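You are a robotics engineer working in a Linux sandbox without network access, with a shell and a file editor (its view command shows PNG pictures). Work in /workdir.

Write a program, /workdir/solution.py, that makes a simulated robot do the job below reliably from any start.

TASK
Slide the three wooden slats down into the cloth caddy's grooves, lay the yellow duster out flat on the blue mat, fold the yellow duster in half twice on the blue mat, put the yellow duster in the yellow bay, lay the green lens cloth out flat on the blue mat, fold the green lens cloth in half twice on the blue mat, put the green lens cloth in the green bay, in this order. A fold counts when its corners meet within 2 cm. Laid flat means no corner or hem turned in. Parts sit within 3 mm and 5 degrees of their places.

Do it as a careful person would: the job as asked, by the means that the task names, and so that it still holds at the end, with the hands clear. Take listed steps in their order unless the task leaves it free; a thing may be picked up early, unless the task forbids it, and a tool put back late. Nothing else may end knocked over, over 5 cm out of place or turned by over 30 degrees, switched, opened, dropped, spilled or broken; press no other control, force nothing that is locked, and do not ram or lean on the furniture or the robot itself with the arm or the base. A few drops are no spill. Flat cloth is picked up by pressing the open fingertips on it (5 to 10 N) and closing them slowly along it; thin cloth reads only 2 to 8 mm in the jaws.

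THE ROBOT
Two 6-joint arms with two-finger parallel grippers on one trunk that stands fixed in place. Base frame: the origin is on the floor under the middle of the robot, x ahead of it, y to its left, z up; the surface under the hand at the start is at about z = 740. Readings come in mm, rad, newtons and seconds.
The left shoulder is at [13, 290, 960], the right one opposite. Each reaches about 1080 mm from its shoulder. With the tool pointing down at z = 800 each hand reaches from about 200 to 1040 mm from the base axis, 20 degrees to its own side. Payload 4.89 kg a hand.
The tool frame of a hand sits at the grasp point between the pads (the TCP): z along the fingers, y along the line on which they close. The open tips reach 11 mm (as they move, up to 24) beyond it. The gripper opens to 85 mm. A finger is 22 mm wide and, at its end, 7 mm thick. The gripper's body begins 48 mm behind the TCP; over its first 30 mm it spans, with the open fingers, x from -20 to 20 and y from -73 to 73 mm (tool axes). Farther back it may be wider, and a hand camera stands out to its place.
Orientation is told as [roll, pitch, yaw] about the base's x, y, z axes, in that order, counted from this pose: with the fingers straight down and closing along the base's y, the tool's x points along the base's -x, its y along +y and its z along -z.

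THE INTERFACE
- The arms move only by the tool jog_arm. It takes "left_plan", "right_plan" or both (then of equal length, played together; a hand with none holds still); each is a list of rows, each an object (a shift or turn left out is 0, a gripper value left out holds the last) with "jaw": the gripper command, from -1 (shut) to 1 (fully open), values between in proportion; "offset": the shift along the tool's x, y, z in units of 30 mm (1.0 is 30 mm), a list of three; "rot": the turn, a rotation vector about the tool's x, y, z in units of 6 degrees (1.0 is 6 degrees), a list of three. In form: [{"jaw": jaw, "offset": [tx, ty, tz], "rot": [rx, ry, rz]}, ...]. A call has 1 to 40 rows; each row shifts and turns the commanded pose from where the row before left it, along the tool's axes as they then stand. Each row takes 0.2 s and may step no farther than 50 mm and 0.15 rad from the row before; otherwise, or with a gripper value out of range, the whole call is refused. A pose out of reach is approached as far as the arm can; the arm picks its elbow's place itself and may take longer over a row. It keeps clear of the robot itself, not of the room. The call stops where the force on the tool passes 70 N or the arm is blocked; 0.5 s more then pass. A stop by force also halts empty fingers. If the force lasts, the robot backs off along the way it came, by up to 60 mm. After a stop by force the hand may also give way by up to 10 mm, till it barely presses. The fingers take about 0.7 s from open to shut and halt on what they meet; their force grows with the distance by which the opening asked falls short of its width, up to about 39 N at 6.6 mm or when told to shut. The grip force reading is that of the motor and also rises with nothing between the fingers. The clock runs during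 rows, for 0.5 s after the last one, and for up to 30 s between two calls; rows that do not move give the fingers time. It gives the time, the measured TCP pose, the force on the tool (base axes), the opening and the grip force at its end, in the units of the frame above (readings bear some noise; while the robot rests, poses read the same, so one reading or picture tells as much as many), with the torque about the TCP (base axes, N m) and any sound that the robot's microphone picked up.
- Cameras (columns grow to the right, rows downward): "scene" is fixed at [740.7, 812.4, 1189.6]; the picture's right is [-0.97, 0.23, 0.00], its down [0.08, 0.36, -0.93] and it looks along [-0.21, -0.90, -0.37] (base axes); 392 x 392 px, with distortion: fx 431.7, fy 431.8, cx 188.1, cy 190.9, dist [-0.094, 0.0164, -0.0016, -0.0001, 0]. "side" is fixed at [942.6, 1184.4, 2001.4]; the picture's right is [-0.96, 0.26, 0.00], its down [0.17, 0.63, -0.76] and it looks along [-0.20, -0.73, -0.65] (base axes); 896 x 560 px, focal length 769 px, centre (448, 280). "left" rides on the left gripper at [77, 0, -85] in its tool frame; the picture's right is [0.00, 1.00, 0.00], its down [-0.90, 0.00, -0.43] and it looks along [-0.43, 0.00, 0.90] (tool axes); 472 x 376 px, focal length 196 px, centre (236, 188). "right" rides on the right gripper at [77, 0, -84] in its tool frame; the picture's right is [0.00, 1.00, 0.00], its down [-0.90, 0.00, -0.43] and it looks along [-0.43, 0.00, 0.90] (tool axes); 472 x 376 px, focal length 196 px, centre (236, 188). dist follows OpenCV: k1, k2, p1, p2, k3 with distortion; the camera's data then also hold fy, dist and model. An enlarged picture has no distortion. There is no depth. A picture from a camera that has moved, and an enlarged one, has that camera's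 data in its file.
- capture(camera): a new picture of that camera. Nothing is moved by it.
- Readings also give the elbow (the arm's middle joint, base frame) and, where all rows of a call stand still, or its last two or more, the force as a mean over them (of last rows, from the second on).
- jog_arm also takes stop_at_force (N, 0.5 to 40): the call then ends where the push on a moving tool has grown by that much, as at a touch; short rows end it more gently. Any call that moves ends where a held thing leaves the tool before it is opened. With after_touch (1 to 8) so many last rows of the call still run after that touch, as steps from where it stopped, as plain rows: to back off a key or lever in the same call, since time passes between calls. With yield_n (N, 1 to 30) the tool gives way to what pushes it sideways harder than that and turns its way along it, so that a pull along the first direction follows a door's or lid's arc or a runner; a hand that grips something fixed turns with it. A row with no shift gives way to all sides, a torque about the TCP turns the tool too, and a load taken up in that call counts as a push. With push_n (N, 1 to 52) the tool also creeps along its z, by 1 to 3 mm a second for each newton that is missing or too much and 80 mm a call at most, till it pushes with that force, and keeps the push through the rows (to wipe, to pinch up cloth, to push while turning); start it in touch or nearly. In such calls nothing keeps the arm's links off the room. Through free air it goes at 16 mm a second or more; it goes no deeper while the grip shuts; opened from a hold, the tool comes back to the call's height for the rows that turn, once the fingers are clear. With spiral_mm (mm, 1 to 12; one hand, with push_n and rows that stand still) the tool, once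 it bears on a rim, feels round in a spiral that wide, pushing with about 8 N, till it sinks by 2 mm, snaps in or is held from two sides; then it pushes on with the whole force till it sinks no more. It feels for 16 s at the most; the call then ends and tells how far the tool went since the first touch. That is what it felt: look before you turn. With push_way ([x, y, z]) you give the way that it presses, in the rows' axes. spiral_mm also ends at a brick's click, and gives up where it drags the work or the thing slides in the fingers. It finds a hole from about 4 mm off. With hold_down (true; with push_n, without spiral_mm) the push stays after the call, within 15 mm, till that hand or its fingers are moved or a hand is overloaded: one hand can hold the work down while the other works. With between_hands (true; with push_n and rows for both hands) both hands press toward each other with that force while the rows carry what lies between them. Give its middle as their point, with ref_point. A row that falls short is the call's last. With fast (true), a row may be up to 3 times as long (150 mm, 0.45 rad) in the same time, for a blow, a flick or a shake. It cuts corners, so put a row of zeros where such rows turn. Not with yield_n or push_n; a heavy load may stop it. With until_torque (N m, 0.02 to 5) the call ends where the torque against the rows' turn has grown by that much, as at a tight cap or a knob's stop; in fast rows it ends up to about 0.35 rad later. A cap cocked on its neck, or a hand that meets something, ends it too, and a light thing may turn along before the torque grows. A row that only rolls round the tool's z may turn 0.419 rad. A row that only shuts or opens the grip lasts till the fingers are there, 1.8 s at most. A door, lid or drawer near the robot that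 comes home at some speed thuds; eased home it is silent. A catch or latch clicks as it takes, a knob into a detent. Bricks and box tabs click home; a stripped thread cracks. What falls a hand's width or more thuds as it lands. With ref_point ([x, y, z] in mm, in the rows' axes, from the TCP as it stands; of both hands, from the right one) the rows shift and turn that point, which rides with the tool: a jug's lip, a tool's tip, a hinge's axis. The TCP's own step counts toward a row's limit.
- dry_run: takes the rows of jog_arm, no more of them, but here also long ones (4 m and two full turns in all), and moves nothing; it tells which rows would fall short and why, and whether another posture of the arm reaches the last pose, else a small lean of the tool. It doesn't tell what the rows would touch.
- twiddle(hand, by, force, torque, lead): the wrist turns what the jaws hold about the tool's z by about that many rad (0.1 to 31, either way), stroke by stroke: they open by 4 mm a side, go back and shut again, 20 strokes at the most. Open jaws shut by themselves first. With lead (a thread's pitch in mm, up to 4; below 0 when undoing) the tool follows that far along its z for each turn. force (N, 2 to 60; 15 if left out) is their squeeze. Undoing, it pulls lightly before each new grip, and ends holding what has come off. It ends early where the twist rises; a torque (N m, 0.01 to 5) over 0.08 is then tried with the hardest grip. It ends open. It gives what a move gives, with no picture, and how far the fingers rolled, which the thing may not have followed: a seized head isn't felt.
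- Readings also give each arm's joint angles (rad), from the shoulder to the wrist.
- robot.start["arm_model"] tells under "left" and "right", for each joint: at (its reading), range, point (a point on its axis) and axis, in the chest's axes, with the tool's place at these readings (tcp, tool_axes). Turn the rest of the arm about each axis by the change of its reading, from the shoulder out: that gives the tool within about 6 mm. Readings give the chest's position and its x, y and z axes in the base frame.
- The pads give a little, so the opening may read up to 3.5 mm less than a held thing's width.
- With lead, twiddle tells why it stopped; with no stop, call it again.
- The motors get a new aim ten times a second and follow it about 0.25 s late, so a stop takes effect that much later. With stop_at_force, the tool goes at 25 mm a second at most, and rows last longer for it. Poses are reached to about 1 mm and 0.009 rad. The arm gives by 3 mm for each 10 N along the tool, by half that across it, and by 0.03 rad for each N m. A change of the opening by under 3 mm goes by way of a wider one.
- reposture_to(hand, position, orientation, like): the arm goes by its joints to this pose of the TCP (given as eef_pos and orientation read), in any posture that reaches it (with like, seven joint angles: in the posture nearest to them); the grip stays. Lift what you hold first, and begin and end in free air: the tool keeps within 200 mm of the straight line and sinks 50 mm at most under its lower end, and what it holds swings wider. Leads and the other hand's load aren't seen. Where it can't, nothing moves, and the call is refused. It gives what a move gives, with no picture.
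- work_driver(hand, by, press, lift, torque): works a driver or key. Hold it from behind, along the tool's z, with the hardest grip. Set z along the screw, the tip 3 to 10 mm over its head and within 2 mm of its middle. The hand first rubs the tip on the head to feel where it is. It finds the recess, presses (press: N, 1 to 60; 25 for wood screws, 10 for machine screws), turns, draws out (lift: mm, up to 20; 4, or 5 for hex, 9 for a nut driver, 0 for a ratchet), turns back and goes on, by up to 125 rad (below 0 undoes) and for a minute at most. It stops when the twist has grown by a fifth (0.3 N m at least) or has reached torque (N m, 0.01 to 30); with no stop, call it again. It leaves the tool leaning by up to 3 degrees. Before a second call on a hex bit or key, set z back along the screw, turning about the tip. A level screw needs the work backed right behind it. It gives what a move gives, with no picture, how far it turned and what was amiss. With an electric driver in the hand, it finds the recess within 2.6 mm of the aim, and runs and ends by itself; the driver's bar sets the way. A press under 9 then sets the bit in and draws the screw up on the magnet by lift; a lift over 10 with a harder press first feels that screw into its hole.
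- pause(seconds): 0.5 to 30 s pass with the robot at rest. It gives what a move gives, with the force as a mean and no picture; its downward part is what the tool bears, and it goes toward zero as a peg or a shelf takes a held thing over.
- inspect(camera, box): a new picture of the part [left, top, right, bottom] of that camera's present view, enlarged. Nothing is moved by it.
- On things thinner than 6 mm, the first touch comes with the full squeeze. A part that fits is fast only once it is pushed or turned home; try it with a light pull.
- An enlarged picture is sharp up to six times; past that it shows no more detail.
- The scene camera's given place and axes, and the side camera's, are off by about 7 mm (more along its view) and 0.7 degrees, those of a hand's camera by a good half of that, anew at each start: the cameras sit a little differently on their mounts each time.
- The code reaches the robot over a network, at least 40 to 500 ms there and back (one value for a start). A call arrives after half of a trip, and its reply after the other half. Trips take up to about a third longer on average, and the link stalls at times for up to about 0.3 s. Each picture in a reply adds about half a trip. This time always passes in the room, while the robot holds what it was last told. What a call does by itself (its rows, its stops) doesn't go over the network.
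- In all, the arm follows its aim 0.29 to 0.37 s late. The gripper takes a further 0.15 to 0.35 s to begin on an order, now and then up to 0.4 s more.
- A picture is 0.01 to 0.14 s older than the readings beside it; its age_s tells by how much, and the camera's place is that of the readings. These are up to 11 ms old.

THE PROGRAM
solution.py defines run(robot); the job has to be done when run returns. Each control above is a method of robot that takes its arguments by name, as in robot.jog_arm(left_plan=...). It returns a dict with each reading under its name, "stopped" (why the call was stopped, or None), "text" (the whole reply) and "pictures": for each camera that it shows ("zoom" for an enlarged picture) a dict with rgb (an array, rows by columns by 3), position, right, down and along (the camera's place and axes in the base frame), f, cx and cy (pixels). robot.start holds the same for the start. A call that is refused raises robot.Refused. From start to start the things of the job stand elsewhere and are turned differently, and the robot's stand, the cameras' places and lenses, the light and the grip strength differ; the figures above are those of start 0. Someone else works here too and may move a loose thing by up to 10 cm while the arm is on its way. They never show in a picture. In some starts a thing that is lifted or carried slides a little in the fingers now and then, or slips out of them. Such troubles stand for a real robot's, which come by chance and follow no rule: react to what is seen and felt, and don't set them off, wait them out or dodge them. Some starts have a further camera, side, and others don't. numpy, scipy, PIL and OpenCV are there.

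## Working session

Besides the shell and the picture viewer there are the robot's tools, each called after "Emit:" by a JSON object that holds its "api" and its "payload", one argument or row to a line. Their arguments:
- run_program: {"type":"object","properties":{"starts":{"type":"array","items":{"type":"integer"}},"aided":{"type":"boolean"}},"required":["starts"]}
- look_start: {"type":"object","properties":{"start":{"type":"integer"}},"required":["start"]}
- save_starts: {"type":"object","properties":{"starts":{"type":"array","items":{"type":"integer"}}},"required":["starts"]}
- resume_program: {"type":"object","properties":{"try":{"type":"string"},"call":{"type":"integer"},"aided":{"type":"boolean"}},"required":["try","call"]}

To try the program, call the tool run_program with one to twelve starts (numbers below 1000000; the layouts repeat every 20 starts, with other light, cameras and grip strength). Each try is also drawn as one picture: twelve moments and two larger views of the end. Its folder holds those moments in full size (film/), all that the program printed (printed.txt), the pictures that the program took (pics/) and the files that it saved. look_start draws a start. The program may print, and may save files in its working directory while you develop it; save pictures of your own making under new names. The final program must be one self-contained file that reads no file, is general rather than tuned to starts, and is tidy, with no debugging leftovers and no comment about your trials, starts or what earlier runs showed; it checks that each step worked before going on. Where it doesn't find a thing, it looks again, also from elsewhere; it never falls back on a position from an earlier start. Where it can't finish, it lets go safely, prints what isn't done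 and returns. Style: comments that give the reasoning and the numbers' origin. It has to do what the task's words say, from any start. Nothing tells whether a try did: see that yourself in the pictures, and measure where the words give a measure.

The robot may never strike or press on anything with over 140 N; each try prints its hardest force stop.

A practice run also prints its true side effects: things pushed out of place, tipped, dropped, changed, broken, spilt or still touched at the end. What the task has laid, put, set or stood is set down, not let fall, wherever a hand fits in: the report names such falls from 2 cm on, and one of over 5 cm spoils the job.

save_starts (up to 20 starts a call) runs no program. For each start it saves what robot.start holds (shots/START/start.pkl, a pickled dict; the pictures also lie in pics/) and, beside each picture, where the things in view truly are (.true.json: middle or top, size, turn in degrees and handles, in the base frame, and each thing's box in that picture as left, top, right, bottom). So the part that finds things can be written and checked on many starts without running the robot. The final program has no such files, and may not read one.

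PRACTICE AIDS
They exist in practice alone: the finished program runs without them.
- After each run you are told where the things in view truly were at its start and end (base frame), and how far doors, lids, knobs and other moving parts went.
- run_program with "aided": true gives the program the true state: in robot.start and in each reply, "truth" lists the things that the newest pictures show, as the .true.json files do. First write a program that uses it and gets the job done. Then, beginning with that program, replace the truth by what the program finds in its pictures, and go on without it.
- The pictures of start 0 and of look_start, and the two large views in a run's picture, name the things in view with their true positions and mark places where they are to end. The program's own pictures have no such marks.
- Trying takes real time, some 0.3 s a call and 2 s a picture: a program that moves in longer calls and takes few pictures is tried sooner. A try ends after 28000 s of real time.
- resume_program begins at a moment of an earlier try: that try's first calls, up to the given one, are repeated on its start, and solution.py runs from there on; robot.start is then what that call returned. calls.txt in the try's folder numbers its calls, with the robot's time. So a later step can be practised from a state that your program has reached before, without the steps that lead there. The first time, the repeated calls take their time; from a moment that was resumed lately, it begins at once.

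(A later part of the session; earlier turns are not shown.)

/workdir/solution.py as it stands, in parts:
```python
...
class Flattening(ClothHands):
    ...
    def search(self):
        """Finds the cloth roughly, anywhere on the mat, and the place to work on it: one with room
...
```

View /workdir/v/m.png

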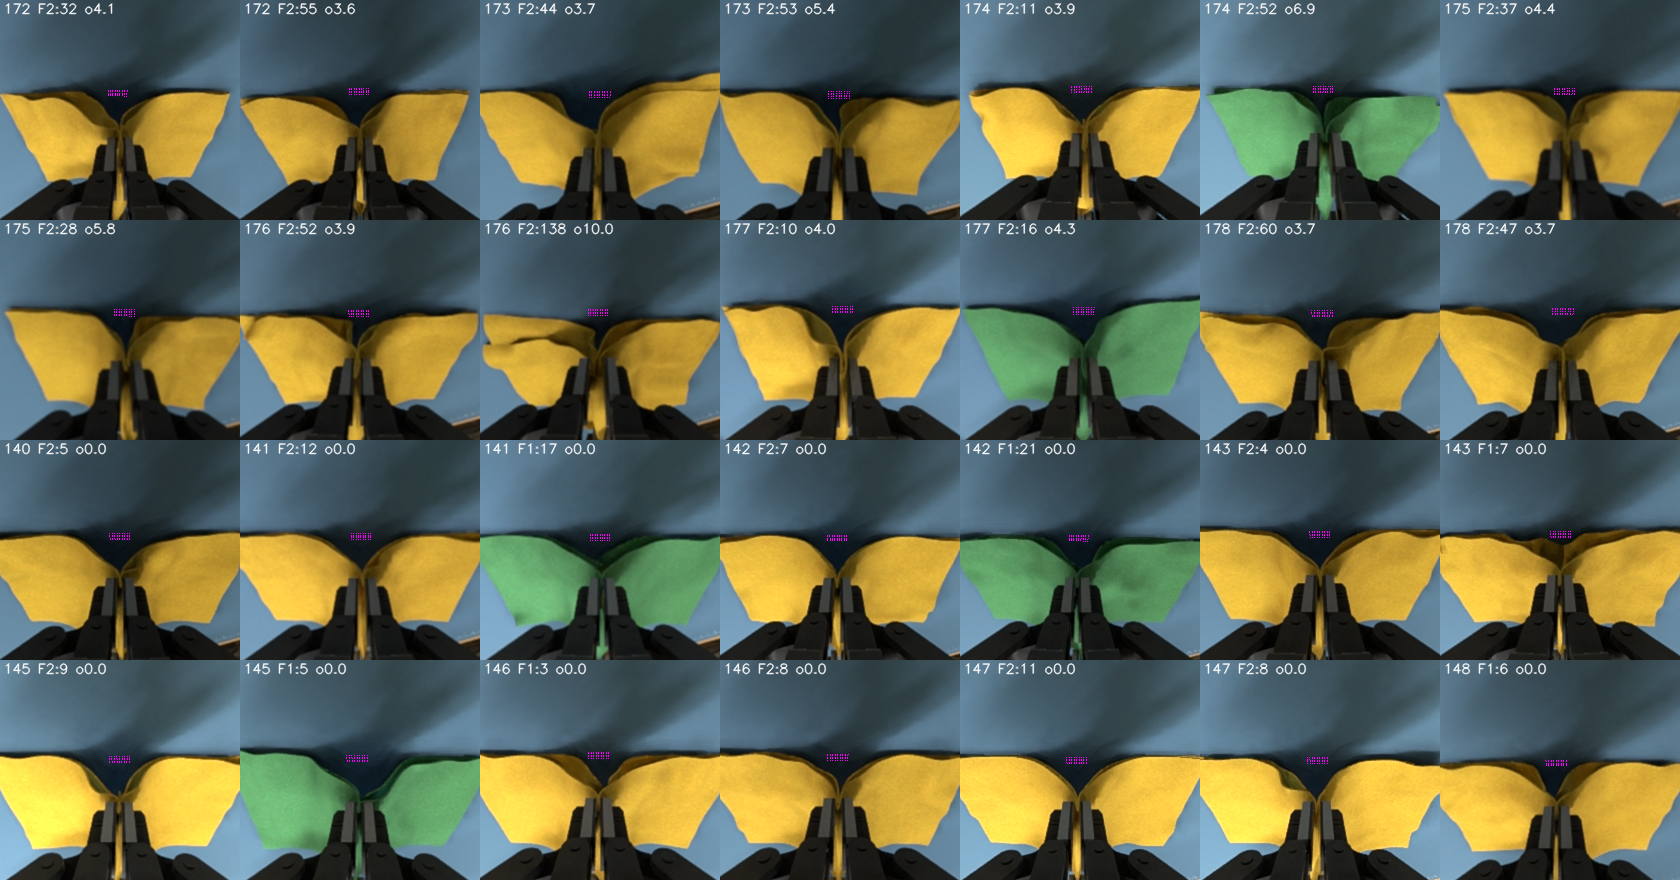

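```bash
cd /workdir && grep -n -A16 "def lower_layer_came" runs/030_start140/solution.py | tail -6 | cut -c1-170; grep -n "for open_end in" runs/030_start140/solution.py; cat > f2s.py <<'E'
import sys,glob,re
for b in sys.argv[1:]:
  for d in sorted(glob.glob('runs/%s*'%b)):
    L=[l.strip() for l in open(d+'/log.txt') if l.startswith('#')]
    for i,l in enumerate(L):
        if re.search(r' fold (\(|True)',l):
            prev=[x for x in L[:i] if 'folded 1' in x][-1]
            nx=L[i+1:i+7]; pin=[x for x in nx if 'pinched' in x]; f=[x for x in nx if 'folded' in x]; ly=[x for x in nx if 'lying' in x]
            if pin and f: print(d[5:],re.search(r'fold (\(.*?\)|True \d+)',l).group(1),re.search(r'\[.*?\]',prev).group(0),pin[0].split('pinched')[1].replace("'",''),ly and ly[0].split('lying')[1],'F'+f[0].split()[2],re.search(r'\[.*?\]',f[0]).group(0),f[0].split()[-1])
E
python3 f2s.py 029 030
```

```text
2000-        note("lying", round(share, 2))  #dev
2001-        facing = abs(wrap(self.hold.twist[hand])) < math.pi / 2
2002-        return self.arms.opening(hand) > 2.9 and (share < 0.3 or not facing)
2003-
2004-    def fold(self, outline, quad, open_end=None):
2005-        """Pinches the cloth along the line of the fold and lifts it: the halves hang down face to face with
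2043:        for open_end in ((HALF_FINGER + 3, 0.3), (22.0, None), (HALF_FINGER + 2, 0.3)):
029_start120 (14.0, 0.3) [136.4 273.5 139.1 274.8]  [right, left] [7.6, 3.9] [4.8, 3.4]  0.0 F2 [139.4 140.  138.  139.9] 9
029_start123 (14.0, 0.3) [132.3 278.7 137.7 273.3]  [right, left] [2.7, 8.0] [2.4, 3.2]  0.07 F2 [134.7 202.  162.2 137.7] 141
029_start125 (14.0, 0.3) [135.4 276.4 135.4 277.7]  [right, left] [3.5, 3.4] [3.3, 3.4]  0.0 F2 [137.7 142.8 140.4 137.3] 15
029_start131 (14.0, 0.3) [134.9 272.1 137.6 276.1]  [right, left] [4.2, 4.2] [4.4, 3.6]  0.0 F2 [137.7 140.7 137.7 139.3] 9
029_start138 (14.0, 0.3) [136.1 275.8 136.1 277.2]  [right, left] [4.0, 4.1] [4.0, 4.1]  0.0 F2 [139.6 137.1 138.2 137.1] 6
030_start140 (14.0, 0.3) [136.5 275.9 136.5 275.9]  [right, left] [4.2, 5.2] [4.2, 4.7]  0.0 F2 [137.1 135.5 138.4 138.2] 5
030_start141 (14.0, 0.3) [137.7 277.4 137.7 273.2]  [right, left] [4.7, 3.3] [4.3, 3.3]  0.0 F2 [139.9 140.3 139.9 141.7] 12
030_start141 (14.0, 0.3) [137.6 277.  134.8 275.7]  [right, left] [2.5, 3.2] [2.5, 3.2]  0.0 F1 [133.9 253.8 144.6 278.7] 17
030_start141 (14.0, 0.3) [135.9 274.7 135.9 276. ]  [right, left] [5.1, 5.7] [4.7, 5.7]  0.0 F2 [140.3 136.9 138.9 138.3] 8
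030_start142 (14.0, 0.3) [132.1 274.9 137.6 274.9]  [right, left] [4.7, 4.2] [4.5, 4.2]  0.0 F2 [138.  138.3 138.  139.7] 7
030_start142 (14.0, 0.3) [135.3 277.1 138.1 274.3]  [right, left] [2.3, 4.0] [2.3, 3.6]  0.0 F1 [147.1 248.1 132.9 275.1] 21
030_start142 (14.0, 0.3) [136.8 281.  131.1 274.2]  [right, left] [6.3, 4.2] [3.6, 4.2]  0.0 F2 [140.2 136.4 140.2 137.8] 8
030_start142 (14.0, 0.3) [131.7 277.6 140.  272.2]  [right, left] [4.5, 4.8] [4.0, 4.3]  0.0 F2 [135.9 139.6 137.3 139.6] 6
030_start143 (14.0, 0.3) [135.1 273.9 135.1 273.9]  [right, left] [4.4, 3.6] [4.4, 3.6]  0.0 F2 [136.3 138.  137.7 138.1] 4
030_start143 (14.0, 0.3) [135.1 277.1 135.1 274.4]  [right, left] [5.4, 2.9] [2.2, 2.9]  0.0 F1 [140.2 247.  134.  271.8] 7
030_start145 (14.0, 0.3) [136.7 274.7 136.7 276.1]  [right, left] [4.2, 3.6] [3.4, 3.6]  0.0 F2 [136.6 140.7 138.  139.3] 9
030_start145 (14.0, 0.3) [137.7 272.6 135.  276.7]  [right, left] [3.2, 4.1] [2.8, 4.1]  0.0 F1 [139.2 251.2 135.8 241.4] 5
030_start145 (14.0, 0.3) [135.  277.3 135.  277.3]  [right, left] [2.5, 4.1] [2.7, 4.1]  0.0 F1 [135.8 244.8 136.  254.4] 1
030_start145 (14.0, 0.3) [137.6 274.8 129.3 278.7]  [right, left] [2.9, 1.6] [2.5, 1.6]  0.02 F1 [145.1 287.  131.9 244.7] 22
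030_start146 (14.0, 0.3) [137.1 275.2 137.1 275.2]  [right, left] [2.6, 3.5] [2.6, 3.5]  0.0 F1 [135.7 227.9 138.  258.8] 3
030_start146 (14.0, 0.3) [137.2 273.6 137.2 277.7]  [right, left] [4.5, 4.2] [4.5, 4.2]  0.0 F2 [138.5 138.9 139.9 136.1] 8
030_start147 (14.0, 0.3) [136.9 276.2 136.9 274.8]  [right, left] [5.1, 4.2] [5.1, 3.9]  0.0 F2 [139.4 139.7 136.6 141.1] 11
030_start147 (14.0, 0.3) [137.4 278.5 137.4 275.7]  [right, left] [5.1, 4.1] [4.8, 4.1]  0.0 F2 [138.7 140.1 137.3 140. ] 8
030_start148 (14.0, 0.3) [138.7 276.6 138.7 275.3]  [right, left] [5.3, 3.3] [2.6, 3.3]  0.0 F1 [136.2 227.6 139.5 252.4] 6
030_start148 (14.0, 0.3) [131.8 276.  137.3 275.8]  [right, left] [4.7, 3.9] [4.7, 3.9]  0.0 F2 [140.4 139.5 139.  138.1] 10
030_start149 (14.0, 0.3) [139.1 280.4 136.3 274.9]  [right, left] [2.9, 4.5] [2.6, 4.5]  0.0 F1 [133.4 268.  157.7 239.3] 42
030_start149 (14.0, 0.3) [139.3 275.8 136.5 277.2]  [right, left] [2.3, 3.6] [2.3, 2.9]  0.0 F1 [137.4 242.7 137.3 276.6] 4
030_start152 (14.0, 0.3) [137.7 277.8 134.9 276.4]  [right, left] [4.1, 3.1] [2.3, 3.1]  0.0 F1 [141.1 257.5 132.8 274. ] 9
030_start152 (14.0, 0.3) [135.2 276.7 137.9 276.7]  [right, left] [2.3, 5.5] [2.3, 4.7]  0.0 F1 [136.8 250.7 134.  264.3] 5
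030_start152 (14.0, 0.3) [137.9 278.5 129.6 274.7]  [right, left] [5.2, 4.2] [2.3, 4.2]  0.0 F1 [137.  239.9 142.  280. ] 13
```

```bash
cd /workdir; ls; wc -l src/*.py; cat mk.sh; cat src/k_fold.py
```

```text
__pycache__
dev.py
ears.py
ev.py
f2.py
f2s.py
fake.py
last.sh
lc.sh
lg.sh
lint.py
log.txt
mk.sh
mont.py
pics
probe.pkl
runs
shots
solution.py
src
src_v1
src_v2
src_v3
src_v4
src_v5
start0
stats.py
t1.py
t10.py
t11.py
t12.py
t13.py
t14.py
t15.py
t16.py
t17.py
t18.py
t2.py
t3.py
t4.py
t5.py
t6.py
t7.py
t8.py
t9.py
v
   220 src/a_base.py
   169 src/b_vision.py
   116 src/c_things.py
   169 src/d_arms.py
    97 src/e_site.py
     1 src/exp15.py
    28 src/exp16.py
     6 src/exp17.py
     6 src/exp18.py
    31 src/exp19.py
     9 src/exp20.py
     9 src/exp21.py
   196 src/f_slat_sight.py
   353 src/g_slat_work.py
   166 src/h_outline.py
   207 src/i_hold.py
   292 src/j_cloth.py
   287 src/k_fold.py
    93 src/z_trace.py
  2455 total
#!/bin/bash
# ./mk.sh expN : dev build; ./mk.sh final : stripped build
cd /workdir/src
if [ "$1" = final ]; then cat [a-k]_*.py | grep -v '#dev$' > ../solution.py
else cat [a-k]_*.py z_trace.py $1.py > ../solution.py; fi
cd ..; python3 -m py_compile solution.py && python3 lint.py


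# ---------------------------------------------------------------- folding and putting away

FOLD_GAP = 38.0                     # gathers a ridge that stands clear of the fingertips
DOUBLE_GAP = 54.0                   # the lower of two layers slips for a part of the way
LOOSE_INSET = 20.0                  # the whole fingertip is then on both of two hems that lie 9 mm apart
CREASE_PITCH = 0.5                  # tips the held crease forward, so that it lies down when let go
MEET = 18.0                         # of the 20 mm within which corners must meet; the rest is the look's error
STOW_INSET = 30.0                   # this much of a packet's edge is clamped: more lets a layer slide out
STOW_PITCH = -0.12  #dev


def is_folded(outline, quad, folds):
    """Whether an outline is that of a cloth folded so often, with its corners together. Corners that
    miss each other across a fold add half of that to the width; along a fold they add all of it.
    A packet's outline can be right while a layer is turned back, which shows as shading inside it."""
    short, long = sorted((quad.sides[0::2], quad.sides[1::2]), key=np.mean)
    across = np.abs(2 * short - CLOTH_SIDE).max()
    along = max(long.max() - CLOTH_SIDE, 0.0) if folds == 1 else np.abs(2 * long - CLOTH_SIDE).max()
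    rumpled = np.sum(outline.shading[outline.depth > 14] > 2.0) if folds == 2 else 0
    note("folded", folds, quad.sides, quad.corner_gaps, quad.hem_gaps, round(quad.excess), round(quad.skew), rumpled, "miss", round(math.hypot(across, along)))  #dev
    return (math.hypot(across, along) < MEET and long.min() > CLOTH_SIDE / folds - 16 and rumpled < 900
            and quad.corner_gaps.max() < 11 and quad.hem_gaps.max() < 11 and quad.excess < 7)


class ClothWork(Flattening):
    """The whole job for one cloth."""

    fold_misses = 0

    def crease_nips(self, outline, quad, k, second):
        """The two ends of the line that halves hems k and k + 2. Where two hems lie loose on each other
        the hand leans: its fingertips then press with a corner, which drives the layers together."""
        closing, nips = quad.along[k], []
        gap, force = (DOUBLE_GAP, FOLD2_N[0]) if second else (FOLD_GAP, PINCH_N)
        for hem in (k, k + 2):
            middle, inward = quad.hem_middle(hem), quad.inward[hem]
            near = outline.rim[np.argsort(np.linalg.norm(outline.rim - middle, axis=1))[:25]]
            inset, lean = (LOOSE_INSET, 0.3) if second and inward @ self.ahead > 0 else (SIDE_INSET, None)
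            edge = middle + np.median((near - middle) @ inward) * inward
            nips.append(Nip(edge + inset * inward + gap / 2 * closing, closing, inward, gap, force, lean))
        return nips

    def fold_plans(self, outline, quad, second):
        """The first fold is laid down turned by some 40 degrees, so that the second one too runs
        from one hand to the other."""
        if second:
            hems, angles = [int(np.argmax(quad.sides[:2]))], (0.0, -0.4, 0.4, -0.8, 0.8)
        else:
            hems, angles = sorted((0, 1), key=lambda k: -abs(quad.along[k, 0])), (-0.7, -0.45, 0.7, 0.0)
        for k in hems:
            wanted = self.crease_nips(outline, quad, k, second)
            half = (quad.sides[k] + quad.sides[k + 2]) / 4
            drop = half - wanted[0].gap / 2
            for nips, hold in itertools.islice(self.holds_for(wanted), 5):
                for angle, forward in itertools.product(angles, (-1, 1)):
                    ahead = forward * way(angle)
                    down = slope(hold.but(angle=angle), self.spot + ahead * (half / 2 - 8), ahead, drop, CREASE_PITCH)
                    path = [hold.at_height(drop + 30)] + down
                    if self.has_room(down[1], hold.span / 2 + SIDE_INSET) and self.possible(between([hold] + path, 2)):
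                        yield nips, hold, path, ahead

    def lower_layer_came(self, hand):
        """Fingertips on two loose layers may take the upper one alone. So the hand lifts a little and
        looks under the ridge, where the mat must show; the jaws must read more than one layer's 2.8 mm."""
        nip = self.nips[hand]
        edge = nip.xy - LOOSE_INSET * nip.inward
        self.go([self.hold.at_height(50)], speed=80)
        points = np.array([[at(edge + depth * nip.inward + aside * nip.closing, CLOTH_Z)
                            for aside in np.linspace(-8, 8, 9)] for depth in np.linspace(3, 9, 5)])
        view = self.arms.look(hand, fingers=True)
        share = np.mean(view.classes_at(points) == self.colour)
        keepview(view, points.reshape(-1, 3), "%.2f o%.1f" % (share, self.arms.opening(hand)))  #dev
        note("lying", round(share, 2), self.arms.opening(hand))  #dev
        facing = abs(wrap(self.hold.twist[hand])) < math.pi / 2
        return self.arms.opening(hand) > 2.9 and (share < 0.3 or not facing)

    def fold(self, outline, quad, second=False):
        """Pinches the cloth along the line of the fold and lifts it: the halves hang down face to face with
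        their corners together, and are laid down as one. No hem is gripped, so none gets turned in.
        Tells whether it was laid down; the half that leads ends underneath."""
        plan = next(self.fold_plans(outline, quad, second), None)
        if plan is None:
            note("NO FOLD PLAN")  #dev
            return False
        nips, hold, path, ahead = plan
        note("fold", second, FOLD2_N[0], hold.angle, hold.twist, hold.lean, path[-1].angle, ahead)  #dev
        if not self.take(outline, nips, hold, path):
            return False
        if second and not self.lower_layer_came(max(nips, key=lambda h: nips[h].inward @ self.ahead)):
            self.smooth_out()
            return False
        self.go(path[:2], speed=110)
        self.go(path[2:], speed=100)
        note("LOST") if not self.holding() else None  #dev
        self.near, self.ahead = self.spot, ahead
        self.arms.jaws(dict.fromkeys(nips, 14.0))
        self.go([self.hold.at_height(20), self.hold.at_height(60).but(pitch=0.0)], speed=70)
        return True

    def open_out(self, outline, quad):
        """Undoes a poor fold: a light pinch well inside the loose corners takes the top layer alone."""
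        k = quad.hem_toward(-self.ahead)
        nips = [Nip(tip + 25 * along + 58 * quad.inward[k], quad.inward[k], force=5.0) for tip, along in quad.ends(k)]
        note("OPEN OUT")  #dev
        self.hang_and_lay(outline, [(nips, CLOTH_SIDE - 40), (nips[:1], 1.3 * CLOTH_SIDE)])

    def fold_twice(self, outline, quad):
        """Folds the flat cloth. Returns the look at the packet, or None if it must be laid out again."""
        if not self.fold(outline, quad):
            self.fold_misses += 1
            if self.fold_misses % 3 == 0:
                self.turn_over(*self.look(), False)
            return None
        outline, quad = self.look()
        for _ in range(3):
            if not is_folded(outline, quad, 1):
                break
            laid = self.fold(outline, quad, second=True)
            outline, quad = self.look()
            if laid:
                if is_folded(outline, quad, 2):
                    return outline, quad
                break
        self.open_out(outline, quad)
        return None

    def stow_plans(self, quad):
        """By the middle of the last crease, which holds all layers together: the outer finger comes along
        the mat and shoves the edge up against the inner one. Hanging, the layers splay, and lowered straight
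        into the bay they would land apart. So the packet trails in over a long wall, which draws them out."""
        caddy = self.site.caddy
        bay = caddy.bay(self.colour)
        k = quad.hem_toward(self.ahead)
        nip = Nip(quad.hem_middle(k) + STOW_INSET * quad.inward[k], quad.inward[k], gap=STOW_INSET + 8, force=FIRM_N)
        length = (quad.sides[k - 1] + quad.sides[k - 3]) / 2
        drop, wall = length - STOW_INSET + 8, -CADDY_WIDE / 2
        # Forth from the bay's middle, and height over its floor; the wall's top is at 36.
        stages = ((wall - 95, drop + 70), (wall - 90, drop + 25), (wall - 75, drop + 2), (wall, 60),
                  (wall / 2, 34), (0, 16), (length / 2 - STOW_INSET + 4, 10))
        ways = sorted((caddy.across, -caddy.across), key=lambda ahead: ahead @ (self.spot - bay))
        holds = sorted(self.holds_for([nip]), key=lambda pair: (max(map(abs, pair[1].lean.values())) > 0.2, "left" in pair[0]))
        for ahead, (nips, hold), lean, turns in itertools.product(ways, holds, (0.0, 0.1, -0.1), (0, 1, -1)):
            angle = hold.angle + wrap(heading(-ahead) - hold.angle) + 2 * math.pi * turns
            turned = hold.but(angle=angle, lean=dict.fromkeys(nips, lean))
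            path = [hold.at_height(drop + 74)]
            path += [turned.but(middle=at(bay + ahead * forth, FLOOR_Z + height)) for forth, height in stages]
            path[-1] = path[-1].but(pitch=-0.18)
            if self.possible(between([hold] + path, 3), gap=18):
                # The pitch keeps the outer finger on the mat, under the lowest layer.
                yield nips, hold.but(pitch=STOW_PITCH), path, ahead, drop

    def bay_points(self, half, cell):
        caddy = self.site.caddy
        steps = np.arange(-half, half + 1, cell)
        xy = caddy.bay(self.colour) + steps[:, None, None] * caddy.along + steps[None, :, None] * caddy.across
        return np.dstack([xy, np.full(xy.shape[:2], FLOOR_Z)])

    def carry_to_bay(self, outline, quad):
        """Tells whether the packet was let go in its bay."""
        caddy = self.site.caddy
        self.site.see_caddy((caddy.bay(self.colour) - caddy.middle) @ caddy.along, 300, (self.colour,))
        plan = next(self.stow_plans(quad), None)
        if plan is None:
            raise Trouble("no hand reaches both it and its bay")
        nips, hold, path, ahead, drop = plan
        hand, = nips
        note("stow", hold.angle, hold.twist, hold.lean, path[-1].angle, path[-1].lean)  #dev
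        if not self.take(outline, nips, hold, path):
            return False
        spy(self.arms, "scene", self.hold.middle, 70, "grip")  #dev
        self.go(path[:2], speed=130)
        spy(self.arms, "scene", path[1].middle - UP * 70, 130, "carry")  #dev
        # Liner and cloth have one colour; any other below the hand means that the caddy was moved.
        label = self.arms.look(hand).classes_at(self.bay_points(60, 10))
        over_bay = np.mean(np.isin(label, (self.colour, UNSEEN, OTHER))) > 0.8
        note("over bay", np.bincount(label.ravel(), minlength=7), self.arms.opening(hand))  #dev
        if over_bay:
            self.go(path[2:], speed=80)
            spy(self.arms, "scene", path[-1].middle - at(ahead * 40, 0), 130, "laid")  #dev
        else:
            ahead = self.ahead
            self.go(path[:1] + slope(hold, hold.middle[:2], ahead, drop), speed=100)
        held = self.holding()
        self.arms.jaws({hand: 18.0})
        # Going on a little, the inner finger lays the edge flat that was shoved up.
        self.go([self.hold.but(middle=self.hold.middle + at(ahead * forth, up))
                 for forth, up in ((6, 4), (18, 18), (18, 70))], speed=60)
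        self.near, self.ahead = self.near if held else None, ahead
        return over_bay and held

    def lies_in_bay(self):
        """Its outline must still be a packet's. The edge that was held keeps a dent and a bulge; in the
        rest, a layer that is turned back shows as a sharp edge."""
        caddy = self.site.caddy
        bay = caddy.bay(self.colour)
        view = self.arms.look_at(at(bay, FLOOR_Z), 330, ("right",))
        outline = outline_in_bay(view, self.colour, caddy)
        keepview(view, np.zeros((0, 3)), "", "bay")  #dev
        dump(dict(view=vars(view), caddy=(caddy.middle, caddy.angle), colour=self.colour, ahead=self.ahead))  #dev
        if outline is None:
            return False
        quad = Quad(outline)
        k = quad.hem_toward(self.ahead)
        loose = (outline.depth > 12) & ((outline.grid.points(0)[..., :2] - quad.hem_middle(k)) @ quad.inward[k] > 45)
        edges = np.sum(outline.shading[loose] > 4.0)
        share = outline.area / (CLOTH_SIDE / 2) ** 2
        beyond = np.abs((outline.rim - bay) @ np.array([caddy.along, caddy.across]).T).max() - BAY / 2
        note("IN BAY", round(beyond), round(share, 2), edges, *(np.roll(a, -k).round() for a in (quad.sides, quad.corner_gaps, quad.hem_gaps)), round(quad.skew), true_cloth(self.colour))  #dev
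        return (beyond < 8 and 0.87 < share < 1.15 and edges < 400 and quad.corner_gaps.max() < 20
                and np.delete(quad.hem_gaps, k).max() < 18 and quad.skew < 14)

    def fetch_from_bay(self):
        """Takes a cloth that came undone in its bay back to the work place."""
        caddy = self.site.caddy
        for aside in (0, 25, -25):
            nip = Nip(caddy.bay(self.colour) + aside * caddy.along + 22 * caddy.across, caddy.across, gap=44.0, force=FIRM_N)
            plans = ((nips, hold, self.lay_path(nips, hold, CLOTH_SIDE, False)) for nips, hold in self.holds_for([nip]))
            nips, hold, plan = next((plan for plan in plans if plan[2] is not None), (None,) * 3)
            note("FETCH", plan is not None)  #dev
            if plan is not None:
                self.hover(nips, hold.at_height(CADDY_FLOOR + 12), plan[0])
                got = self.pinch()
                if got:
                    self.go(plan[0], speed=130)
                self.let_go()
                if got:
                    self.near = self.spot
                    return
        self.near = None

    def stow(self, outline, quad):
        """Tells whether the packet lies in its bay, folded as it was."""
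        for _ in range(3):
            if self.carry_to_bay(outline, quad):
                if self.lies_in_bay():
                    return True
                break
            if self.near is None:
                break
            outline, quad = self.look()
            if not is_folded(outline, quad, 2):
                self.open_out(outline, quad)
                return False
        else:
            return False
        self.fetch_from_bay()
        return False

    def run(self):
        """Whatever goes wrong on the way, the cloth is laid out again and the steps are taken in order."""
        for tries_left in (2, 1, 0):
            try:
                while True:
                    packet = self.fold_twice(*self.lay_flat())
                    if packet and self.stow(*packet):
                        return
            except Trouble as trouble:  #dev
                note("TROUBLE", trouble)  #dev
                if not tries_left:  #dev
                    raise  #dev
                self.arms.clear_hands()  #dev
                self.near = None  #dev
            except Trouble:
                if not tries_left:
                    raise
                self.arms.clear_hands()
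                self.near = None


def run(robot):
    arms = Arms(robot)
    site = Site(arms)
    steps = [("the slats", SlatWork(site)), ("the yellow duster", ClothWork(site, YELLOW)),
             ("the green lens cloth", ClothWork(site, GREEN))]
    try:
        site.locate()
        while steps:
            steps[0][1].run()
            print("Done:", steps.pop(0)[0])
    except Trouble as trouble:
        print(f"Not done: {', '.join(name for name, _ in steps)} ({trouble})")
    try:
        arms.clear_hands()
    except Trouble as trouble:
        print(f"The hands aren't back in their places ({trouble})")
```

```bash
cd /workdir; cat src/i_hold.py; cat src/z_trace.py; cat src/exp20.py
```

```text
# ---------------------------------------------------------------- holding cloth

PINCH_GAP = 32.0                    # gathers a ridge 16 mm high
HEM_STRIP = 6.0                     # the cloth under the outer fingertip, which is 7 mm thick
PINCH_N, FIRM_N = 7.0, 10.0         # the task names 5 to 10 N; several layers get the most
SMOOTH_N = 4.0                      # enough for a fingertip to take the cloth along
HOVER = 35.0
APPROACH_Z = 880.0                  # the fingertips then pass over a heap of cloth and over the caddy
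# Empty jaws read 0.3 mm at most and a pinched layer 1.5 mm or more; in between, a mere wisp is held.
HELD, WELL_HELD = 0.6, 1.25
LEANS = (0.0, 0.17, -0.17, 0.3, -0.3, 0.42, -0.42)


class Nip:
    """A place to pinch. The inner finger stays at `xy` and the outer one comes toward it along
    `closing`, so that the rest of the cloth isn't pulled. `inward` is square to the edge being held.
    The hand comes down from `swoop` aside; `lean`, if given, is how far it leans away from its partner."""

    def __init__(self, xy, closing, inward=None, gap=PINCH_GAP, force=PINCH_N, lean=None):
        self.xy, self.closing = np.array(xy, float), unit(closing)
        self.inward = self.closing if inward is None else unit(inward)
        self.gap, self.force, self.lean = gap, force, lean
        self.swoop = np.zeros(2)

    def fingertips(self):
        return self.xy + 3.5 * self.closing, self.xy - (self.gap + 3.5) * self.closing


class Hold:
    """One hand or two on an edge of cloth. The edge is square to `angle`, with the left hand at its
    left end and `middle` between the fingertips. Each hand has a twist from closing along `angle`
    and a lean that keeps both fingertips level; `pitch` leans both wrists along `angle`."""

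    def __init__(self, middle, angle, span, twist, lean, pitch=0.0):
        self.middle, self.angle, self.span = np.array(middle, float), angle, span
        self.twist, self.lean, self.pitch = twist, lean, pitch

    def but(self, **changes):
        return Hold(**{**vars(self), **changes})

    def at_height(self, height):
        return self.but(middle=at(self.middle, TABLE_Z + height))

    def toward(self, goal, s):
        def mix(a, b):
            return {h: mix(a[h], b[h]) for h in a} if isinstance(a, dict) else a + s * (b - a)
        return Hold(**{name: mix(value, vars(goal)[name]) for name, value in vars(self).items()})

    def pose(self, hand):
        """With no twist the camera is on the outside; a lean is toward the camera."""
        outward = self.angle + SIDE[hand] * math.pi / 2
        camera = outward + self.twist[hand]
        axes = tool_axes(camera + math.pi, self.lean[hand] * way(camera))
        return on_tips(self.middle + at(way(outward) * self.span / 2, 0),
                       turn(at(left_of(way(self.angle)), 0) * self.pitch) @ axes)

    def poses(self):
        return {hand: self.pose(hand) for hand in self.twist}

    def open_poses(self, nips):
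        return {hand: self.pose(hand).moved(at(-nip.closing * nip.gap / 2, 0)) for hand, nip in nips.items()}


def between(holds, parts):
    return [a.toward(b, (k + 1) / parts) for a, b in zip(holds, holds[1:]) for k in range(parts)]


class ClothHands:
    """Pinches, carries and lets go of cloth."""

    def __init__(self, site):
        self.site, self.arms = site, site.arms
        self.hold = self.nips = self.outer = self.open_poses = None

    def clear_of_caddy(self, pose, gap):
        """What of the fingers is lower than the caddy's top has to be outside it or inside a bay."""
        caddy = self.site.caddy
        local = np.array([(i * wide, j * (gap / 2 + thick), SHUT_TIP - height)
                          for i in (1, -1) for j in (1, -1) for height, wide, thick in FINGER_SHAPE])
        points = pose.p + local @ pose.axes.T
        outside = (caddy.distance(points) > 6) | (points[:, 2] > FLOOR_Z + SLAT_HIGH + 4)
        bay = min((caddy.bay(YELLOW), caddy.bay(GREEN)), key=lambda middle: norm(middle - pose.p[:2]))
        along, across = np.abs((points[:, :2] - bay) @ np.array([caddy.along, caddy.across]).T).T
        inside = (along < BAY / 2 - 3) & ((across < BAY / 2 - 2) | (points[:, 2] > RIM_Z + 3))
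        return bool(outside.all() or np.all(outside | inside) and caddy.distance(pose.p) < 0)

    def possible(self, holds, gap=PINCH_GAP):
        rolls = {}
        for hold in holds:
            poses = hold.poses()
            for hand, pose in poses.items():
                roll = Posture(hand, pose).roll
                if (not self.arms.can(hand, pose) or abs(roll - rolls.get(hand, roll)) > math.pi
                        or not self.clear_of_caddy(pose, gap)):
                    return False
                rolls[hand] = roll
            if len(poses) == 2 and Posture("left", poses["left"]).gap_to(Posture("right", poses["right"])) < 12:
                return False
        return len(rolls) == 2 or self.arms.best_rest(other(hand), [hold.pose(hand) for hold in holds])[1] > 15

    def holds_for(self, nips):
        """The ways to take these nips that the arms allow, the plainest first: each hand's nip, and the hold."""
        two, options = len(nips) == 2, []
        for hands in ([HANDS, HANDS[::-1]] if two else [("left",), ("right",)]):
            by_hand = dict(zip(hands, nips))
            line = by_hand["left"].xy - by_hand["right"].xy if two else left_of(nips[0].inward)
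            angle = wrap(heading(line) - math.pi / 2)
            if two and abs(angle) > 1.7:    # the arms would cross
                continue
            middle = at(np.mean([nip.xy for nip in nips], axis=0), TABLE_Z)
            for flips in itertools.product((0.0, math.pi), repeat=len(nips)):
                twist = {h: wrap(heading(by_hand[h].closing) - angle, math.pi) + flip for h, flip in zip(hands, flips)}
                allowed = [LEANS[:5 if two else 7] if nip.lean is None else [nip.lean * math.cos(flip)]
                           for nip, flip in zip(nips, flips)]
                for leans in itertools.product(*allowed):
                    hold = Hold(middle, angle, norm(line) * two, twist, dict(zip(hands, leans)))
                    cost = 3 * np.square(leans).sum() + 0.05 * sum(flips)
                    cost += 0.2 * abs(angle) if two else norm(middle - ARM_FOOT[hands[0]]) / 1500
                    options.append((cost, by_hand, hold))
        options.sort(key=lambda option: option[0])
        return ((by_hand, hold) for _, by_hand, hold in options
                if all(self.arms.can(h, pose, pose.at_height(APPROACH_Z)) for h, pose in hold.open_poses(by_hand).items())
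                and self.possible([hold, hold.at_height(80)], 2 * nips[0].gap))

    def go(self, holds, speed, **options):
        """Carries the hold through these. Returns why it stopped, or None."""
        path = between([self.hold] + list(holds), 3)
        self.hold = path[-1]
        return self.arms.move({h: [step.pose(h) for step in path] for h in self.hold.twist}, speed=speed, **options)

    def holding(self, least=HELD):
        return all(self.arms.opening(hand) > least for hand in self.nips)

    def hover(self, nips, hold, path=()):
        self.nips, self.hold = nips, hold
        self.open_poses = hold.open_poses(nips)
        self.outer = {h: -np.sign(pose.axes[:2, 1] @ nips[h].closing) for h, pose in self.open_poses.items()}
        self.arms.travel({h: pose.moved(at(nips[h].swoop, HOVER)) for h, pose in self.open_poses.items()}, APPROACH_Z,
                         gaps={h: nips[h].gap for h in nips}, aside=True,
                         later=[step.pose(h) for step in path for h in nips])

    def press(self, force):
        arms = self.arms
        arms.move({h: pose.raised(4) for h, pose in self.open_poses.items()}, speed=60)
        arms.play({h: [arms.aim[h]] * 3 for h in self.nips}, push_n=force)

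    def work_jaws(self, gaps, force):
        """Takes the jaws through these gaps, pressing down, while the inner fingers stay where they are.
        A ridge that gives way between them is told as a slip, which is no reason to stop."""
        arms = self.arms
        while all(gaps.values()):
            sideways = {h: self.outer[h] * unit(at(arms.aim[h].axes[:, 1], 0)) for h in gaps}
            poses = {h: [arms.aim[h].moved(sideways[h] * (gap - arms.gap[h]) / 2) for gap in gaps[h]] for h in gaps}
            if SLIPPED not in (arms.play(poses, gaps, push_n=force) or ""):
                return
            gaps = {h: rest[arms.row + 1:] for h, rest in gaps.items()}

    def pinch(self):
        """Presses the open fingertips on the cloth, shuts them slowly and lifts a little. Tells whether all hold."""
        force = max(nip.force for nip in self.nips.values())
        self.press(force)
        # The gripper takes a step of under 3 mm by way of a wider opening, so no step is smaller.
        steps = int(min(nip.gap for nip in self.nips.values()) / 3.2)
        self.work_jaws({h: list(np.linspace(nip.gap, 0, steps + 1)[1:]) + [0.0] * 3 for h, nip in self.nips.items()}, force)
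        before = [self.arms.opening(h) for h in self.nips]  #dev
        if self.holding(WELL_HELD):
            self.go([self.hold.but(middle=self.hold.middle + 25 * UP)], speed=80)
        note("pinched", list(self.nips), before, [self.arms.opening(h) for h in self.nips])  #dev
        return self.holding(WELL_HELD)

    def smooth_out(self, spread=0.0):
        """The pinch backward: the outer fingers draw the ridges flat. With `spread` the hands then
        move apart by so much, since a taut hem can't stay turned in."""
        arms = self.arms
        if self.hold.middle[2] > TABLE_Z + 10:
            self.go([self.hold.at_height(6)], speed=80)
        arms.play({h: [arms.aim[h]] * 3 for h in self.nips}, push_n=SMOOTH_N)
        self.work_jaws({h: list(np.linspace(0, nip.gap + 2, 9)[1:]) + [nip.gap + 2] * 2 for h, nip in self.nips.items()}, SMOOTH_N)
        if spread:
            self.draw_apart(spread)
        self.withdraw()

    def draw_apart(self, distance):
        shift = at(left_of(way(self.hold.angle)) * distance / 2, 0)
        self.arms.move({h: self.arms.aim[h].moved(SIDE[h] * shift) for h in HANDS}, speed=20, still=1, push_n=SMOOTH_N)

    def let_go(self):
        self.arms.jaws(dict.fromkeys(self.nips, PINCH_GAP))
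        self.withdraw()

    def withdraw(self):
        """Straight up. Cloth can cling to shut fingertips, so these part on the way."""
        arms = self.arms
        arms.move({h: [arms.aim[h].raised(15), arms.aim[h].raised(70)] for h in self.nips}, speed=100,
                  gaps={h: max(arms.gap[h], 14.0) for h in self.nips})

    def stretch(self, most):
        """Draws the hands apart till the cloth is taut, and eases it by its stretch (about 1 N a mm)."""
        arms = self.arms
        self.go([self.hold.but(span=most)], speed=9, stop_at_force=3)
        left, right = (arms.aim[h].backed(-SHUT_TIP).p for h in HANDS)
        pull = (arms.force("right") - arms.force("left")) @ unit(left - right) / 2
        self.hold = self.hold.but(span=norm(left - right))
        note("stretched", round(self.hold.span), round(pull, 1))  #dev
        self.go([self.hold.but(span=self.hold.span - max(pull, 0.0) - 4)], speed=60)

np.set_printoptions(precision=1, suppress=True, linewidth=200)
import time as _time, pickle as _pickle, os
_LOG = open('log.txt', 'w', buffering=1)
_T0 = _time.time()
_RIG = [None]
FOLD2_N = [10]
CAP = [1e9]
def trace(rig, plans, options):
    _RIG[0] = rig
    r = rig.reading
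    if r['time_s'] > CAP[0]: raise TimeoutError('time cap')
    s = '   t=%.1f w=%.0f ' % (r['time_s'], _time.time() - _T0)
    for n in sorted(plans):
        h = n[:-5]
        s += '%s n%d p%s e%s F%s o%.1f | ' % (h[0], len(plans[n]), np.array(r[h + '_eef_pos']), rig.measured(h).p - rig.aim[h].p, rig.force(h), r[h + '_opening'])
    extra = [l[:260] for l in r['text'].split('\n') if not (l.startswith(('left_', 'right_', 'time_s', 'chest', 'stops so')) or 'joints allow' in l)]
    print(s, options or '', ' / '.join(extra), file=_LOG)
    e = ' '.join(extra)
    if 'out of reach' in e or 'left the tool' in e or (r['stopped'] and 'as was asked' not in e): note('STOP', e[:150])
def note(*a):
    print('#t=%.0f' % (_RIG[0].reading['time_s'] if _RIG[0] else 0), *a, file=_LOG)
_KEPT = [0, None]
def keep(o, extra=(), colour=None):
    if _KEPT[1] is not o: _KEPT[0] += 1; o.number = _KEPT[0]; note('pic', _KEPT[0], true_cloth(colour))
    _KEPT[1] = o
    G = Grid.around(o.middle, 200, 1.0)
    rgb, _ = o.view.sample(o.view.project(G.points(741.5)))
    im = np.ascontiguousarray(np.clip(rgb * 1.15, 0, 255).astype(np.uint8)[..., ::-1])
    P = lambda xy: tuple(int(round(v)) for v in G.index(xy)[::-1])
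    for p in extra: cv2.circle(im, P(p), 5, (255, 0, 255), 1)
    cv2.putText(im, 't=%.0f (%.0f,%.0f)' % (_RIG[0].reading['time_s'], *o.middle), (3, 395), cv2.FONT_HERSHEY_SIMPLEX, 0.5, (255, 255, 255), 1, cv2.LINE_AA)
    cv2.imwrite('o%02d.png' % o.number, im)
def shot(arms, hand, name, box):
    p = arms.robot.inspect(camera=hand, box=list(box))['pictures']['zoom']['rgb']
    _KEPT[0] += 1
    cv2.imwrite('o%02d_%s.png' % (_KEPT[0], name), np.clip(p[..., ::-1] * 1.3, 0, 255).astype(np.uint8))
def guarded(f):
    def run(robot):
        import traceback
        try: f(Tap(robot))
        except Exception as e:
            note('EXC', traceback.format_exc()); print('EXC', repr(e)[:150])
    return run
_FIX = {}
def spy(arms, cam, point, half, name):
    c = arms.robot.start['pictures'][cam]
    d = np.array(point, float) - c['position']
    z = d @ c['along']; u = c['cx'] + c['f'] * (d @ c['right']) / z; v = c['cy'] + c['f'] * (d @ c['down']) / z
    r = c['f'] * half / z
    H, W = c['rgb'].shape[:2]; r = min(r, 150); u = np.clip(u, r + 1, W - r - 1); v = np.clip(v, r + 1, H - r - 1)
    try: p = arms.robot.inspect(camera=cam, box=[int(u - r), int(v - r), int(u + r), int(v + r)])['pictures']['zoom']['rgb']
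    except Exception as e: return note('spy', repr(e))
    _KEPT[0] += 1
    cv2.imwrite('o%02d_%s.png' % (_KEPT[0], name), np.clip(p[..., ::-1] * 1.3, 0, 255).astype(np.uint8))
_TRUE = {}
_SLATS = []
class Tap:
    def __init__(s, r): s._r = r; s.start = r.start; s.Refused = r.Refused
    def __getattr__(s, n):
        def call(**k):
            r = getattr(s._r, n)(**k)
            for t in r.get('truth') or []:
                _TRUE[t['name']] = t
            sl = [t for t in r.get('truth') or [] if 'slat' in t['name']]
            if sl: _SLATS[:] = sl
            return r
        return call
def true_slats():
    return [(t['centre'], t['yaw'], t['tilt']) for t in _SLATS]
def true_cloth(colour):
    t = _TRUE.get('yellow duster' if colour == YELLOW else 'green lens cloth')
    if not t or 'corners' not in t: return ''
    c = np.array(t['corners']); d = np.sort([norm(a - b) for a, b in itertools.combinations(c, 2)])
    return 'TRUE d%s z%s top %s' % (d.round().astype(int), (c[:, 2] - 740).round().astype(int), t.get('top_z', 0) - 740)
def keepview(view, points, text, name='v'):
    im = np.ascontiguousarray(np.clip(view.rgb * 1.3, 0, 255).astype(np.uint8)[..., ::-1])
    for p in view.project(points): cv2.circle(im, (int(p[0]), int(p[1])), 0, (255, 0, 255), -1)
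    cv2.putText(im, text, (3, im.shape[0] - 8), cv2.FONT_HERSHEY_SIMPLEX, 0.8, (255, 255, 255), 2, cv2.LINE_AA)
    _KEPT[0] += 1
    cv2.imwrite('o%02d_%s.png' % (_KEPT[0], name), im)
def keepslat(views, slat):
    ims = []
    for v in views:
        im = np.ascontiguousarray(np.clip(v.rgb * 1.2, 0, 255).astype(np.uint8)[..., ::-1])
        cv2.polylines(im, [cv2.convexHull(np.rint(v.project(slat.corners())).astype(np.int32))], True, (255, 0, 255), 1)
        ims.append(im)
    _KEPT[0] += 1
    cv2.imwrite('o%02d_fallen.png' % _KEPT[0], np.hstack(ims))
def start_number():
    return int(os.getcwd().split('start')[-1])
def dump(d):
    _pickle.dump(d, open('o%02d.pkl' % _KEPT[0], 'wb'))
_run = run
def run(robot):
    global STOW_INSET, STOW_PITCH
    n = start_number()
    CAP[0] = 1400
    FOLD2_N[0] = (10, 6)[n % 2]
    STOW_INSET, STOW_PITCH = ((30, -0.12), (22, -0.12), (27, -0.04))[n % 3]
    _run(robot)
run = guarded(run)
```

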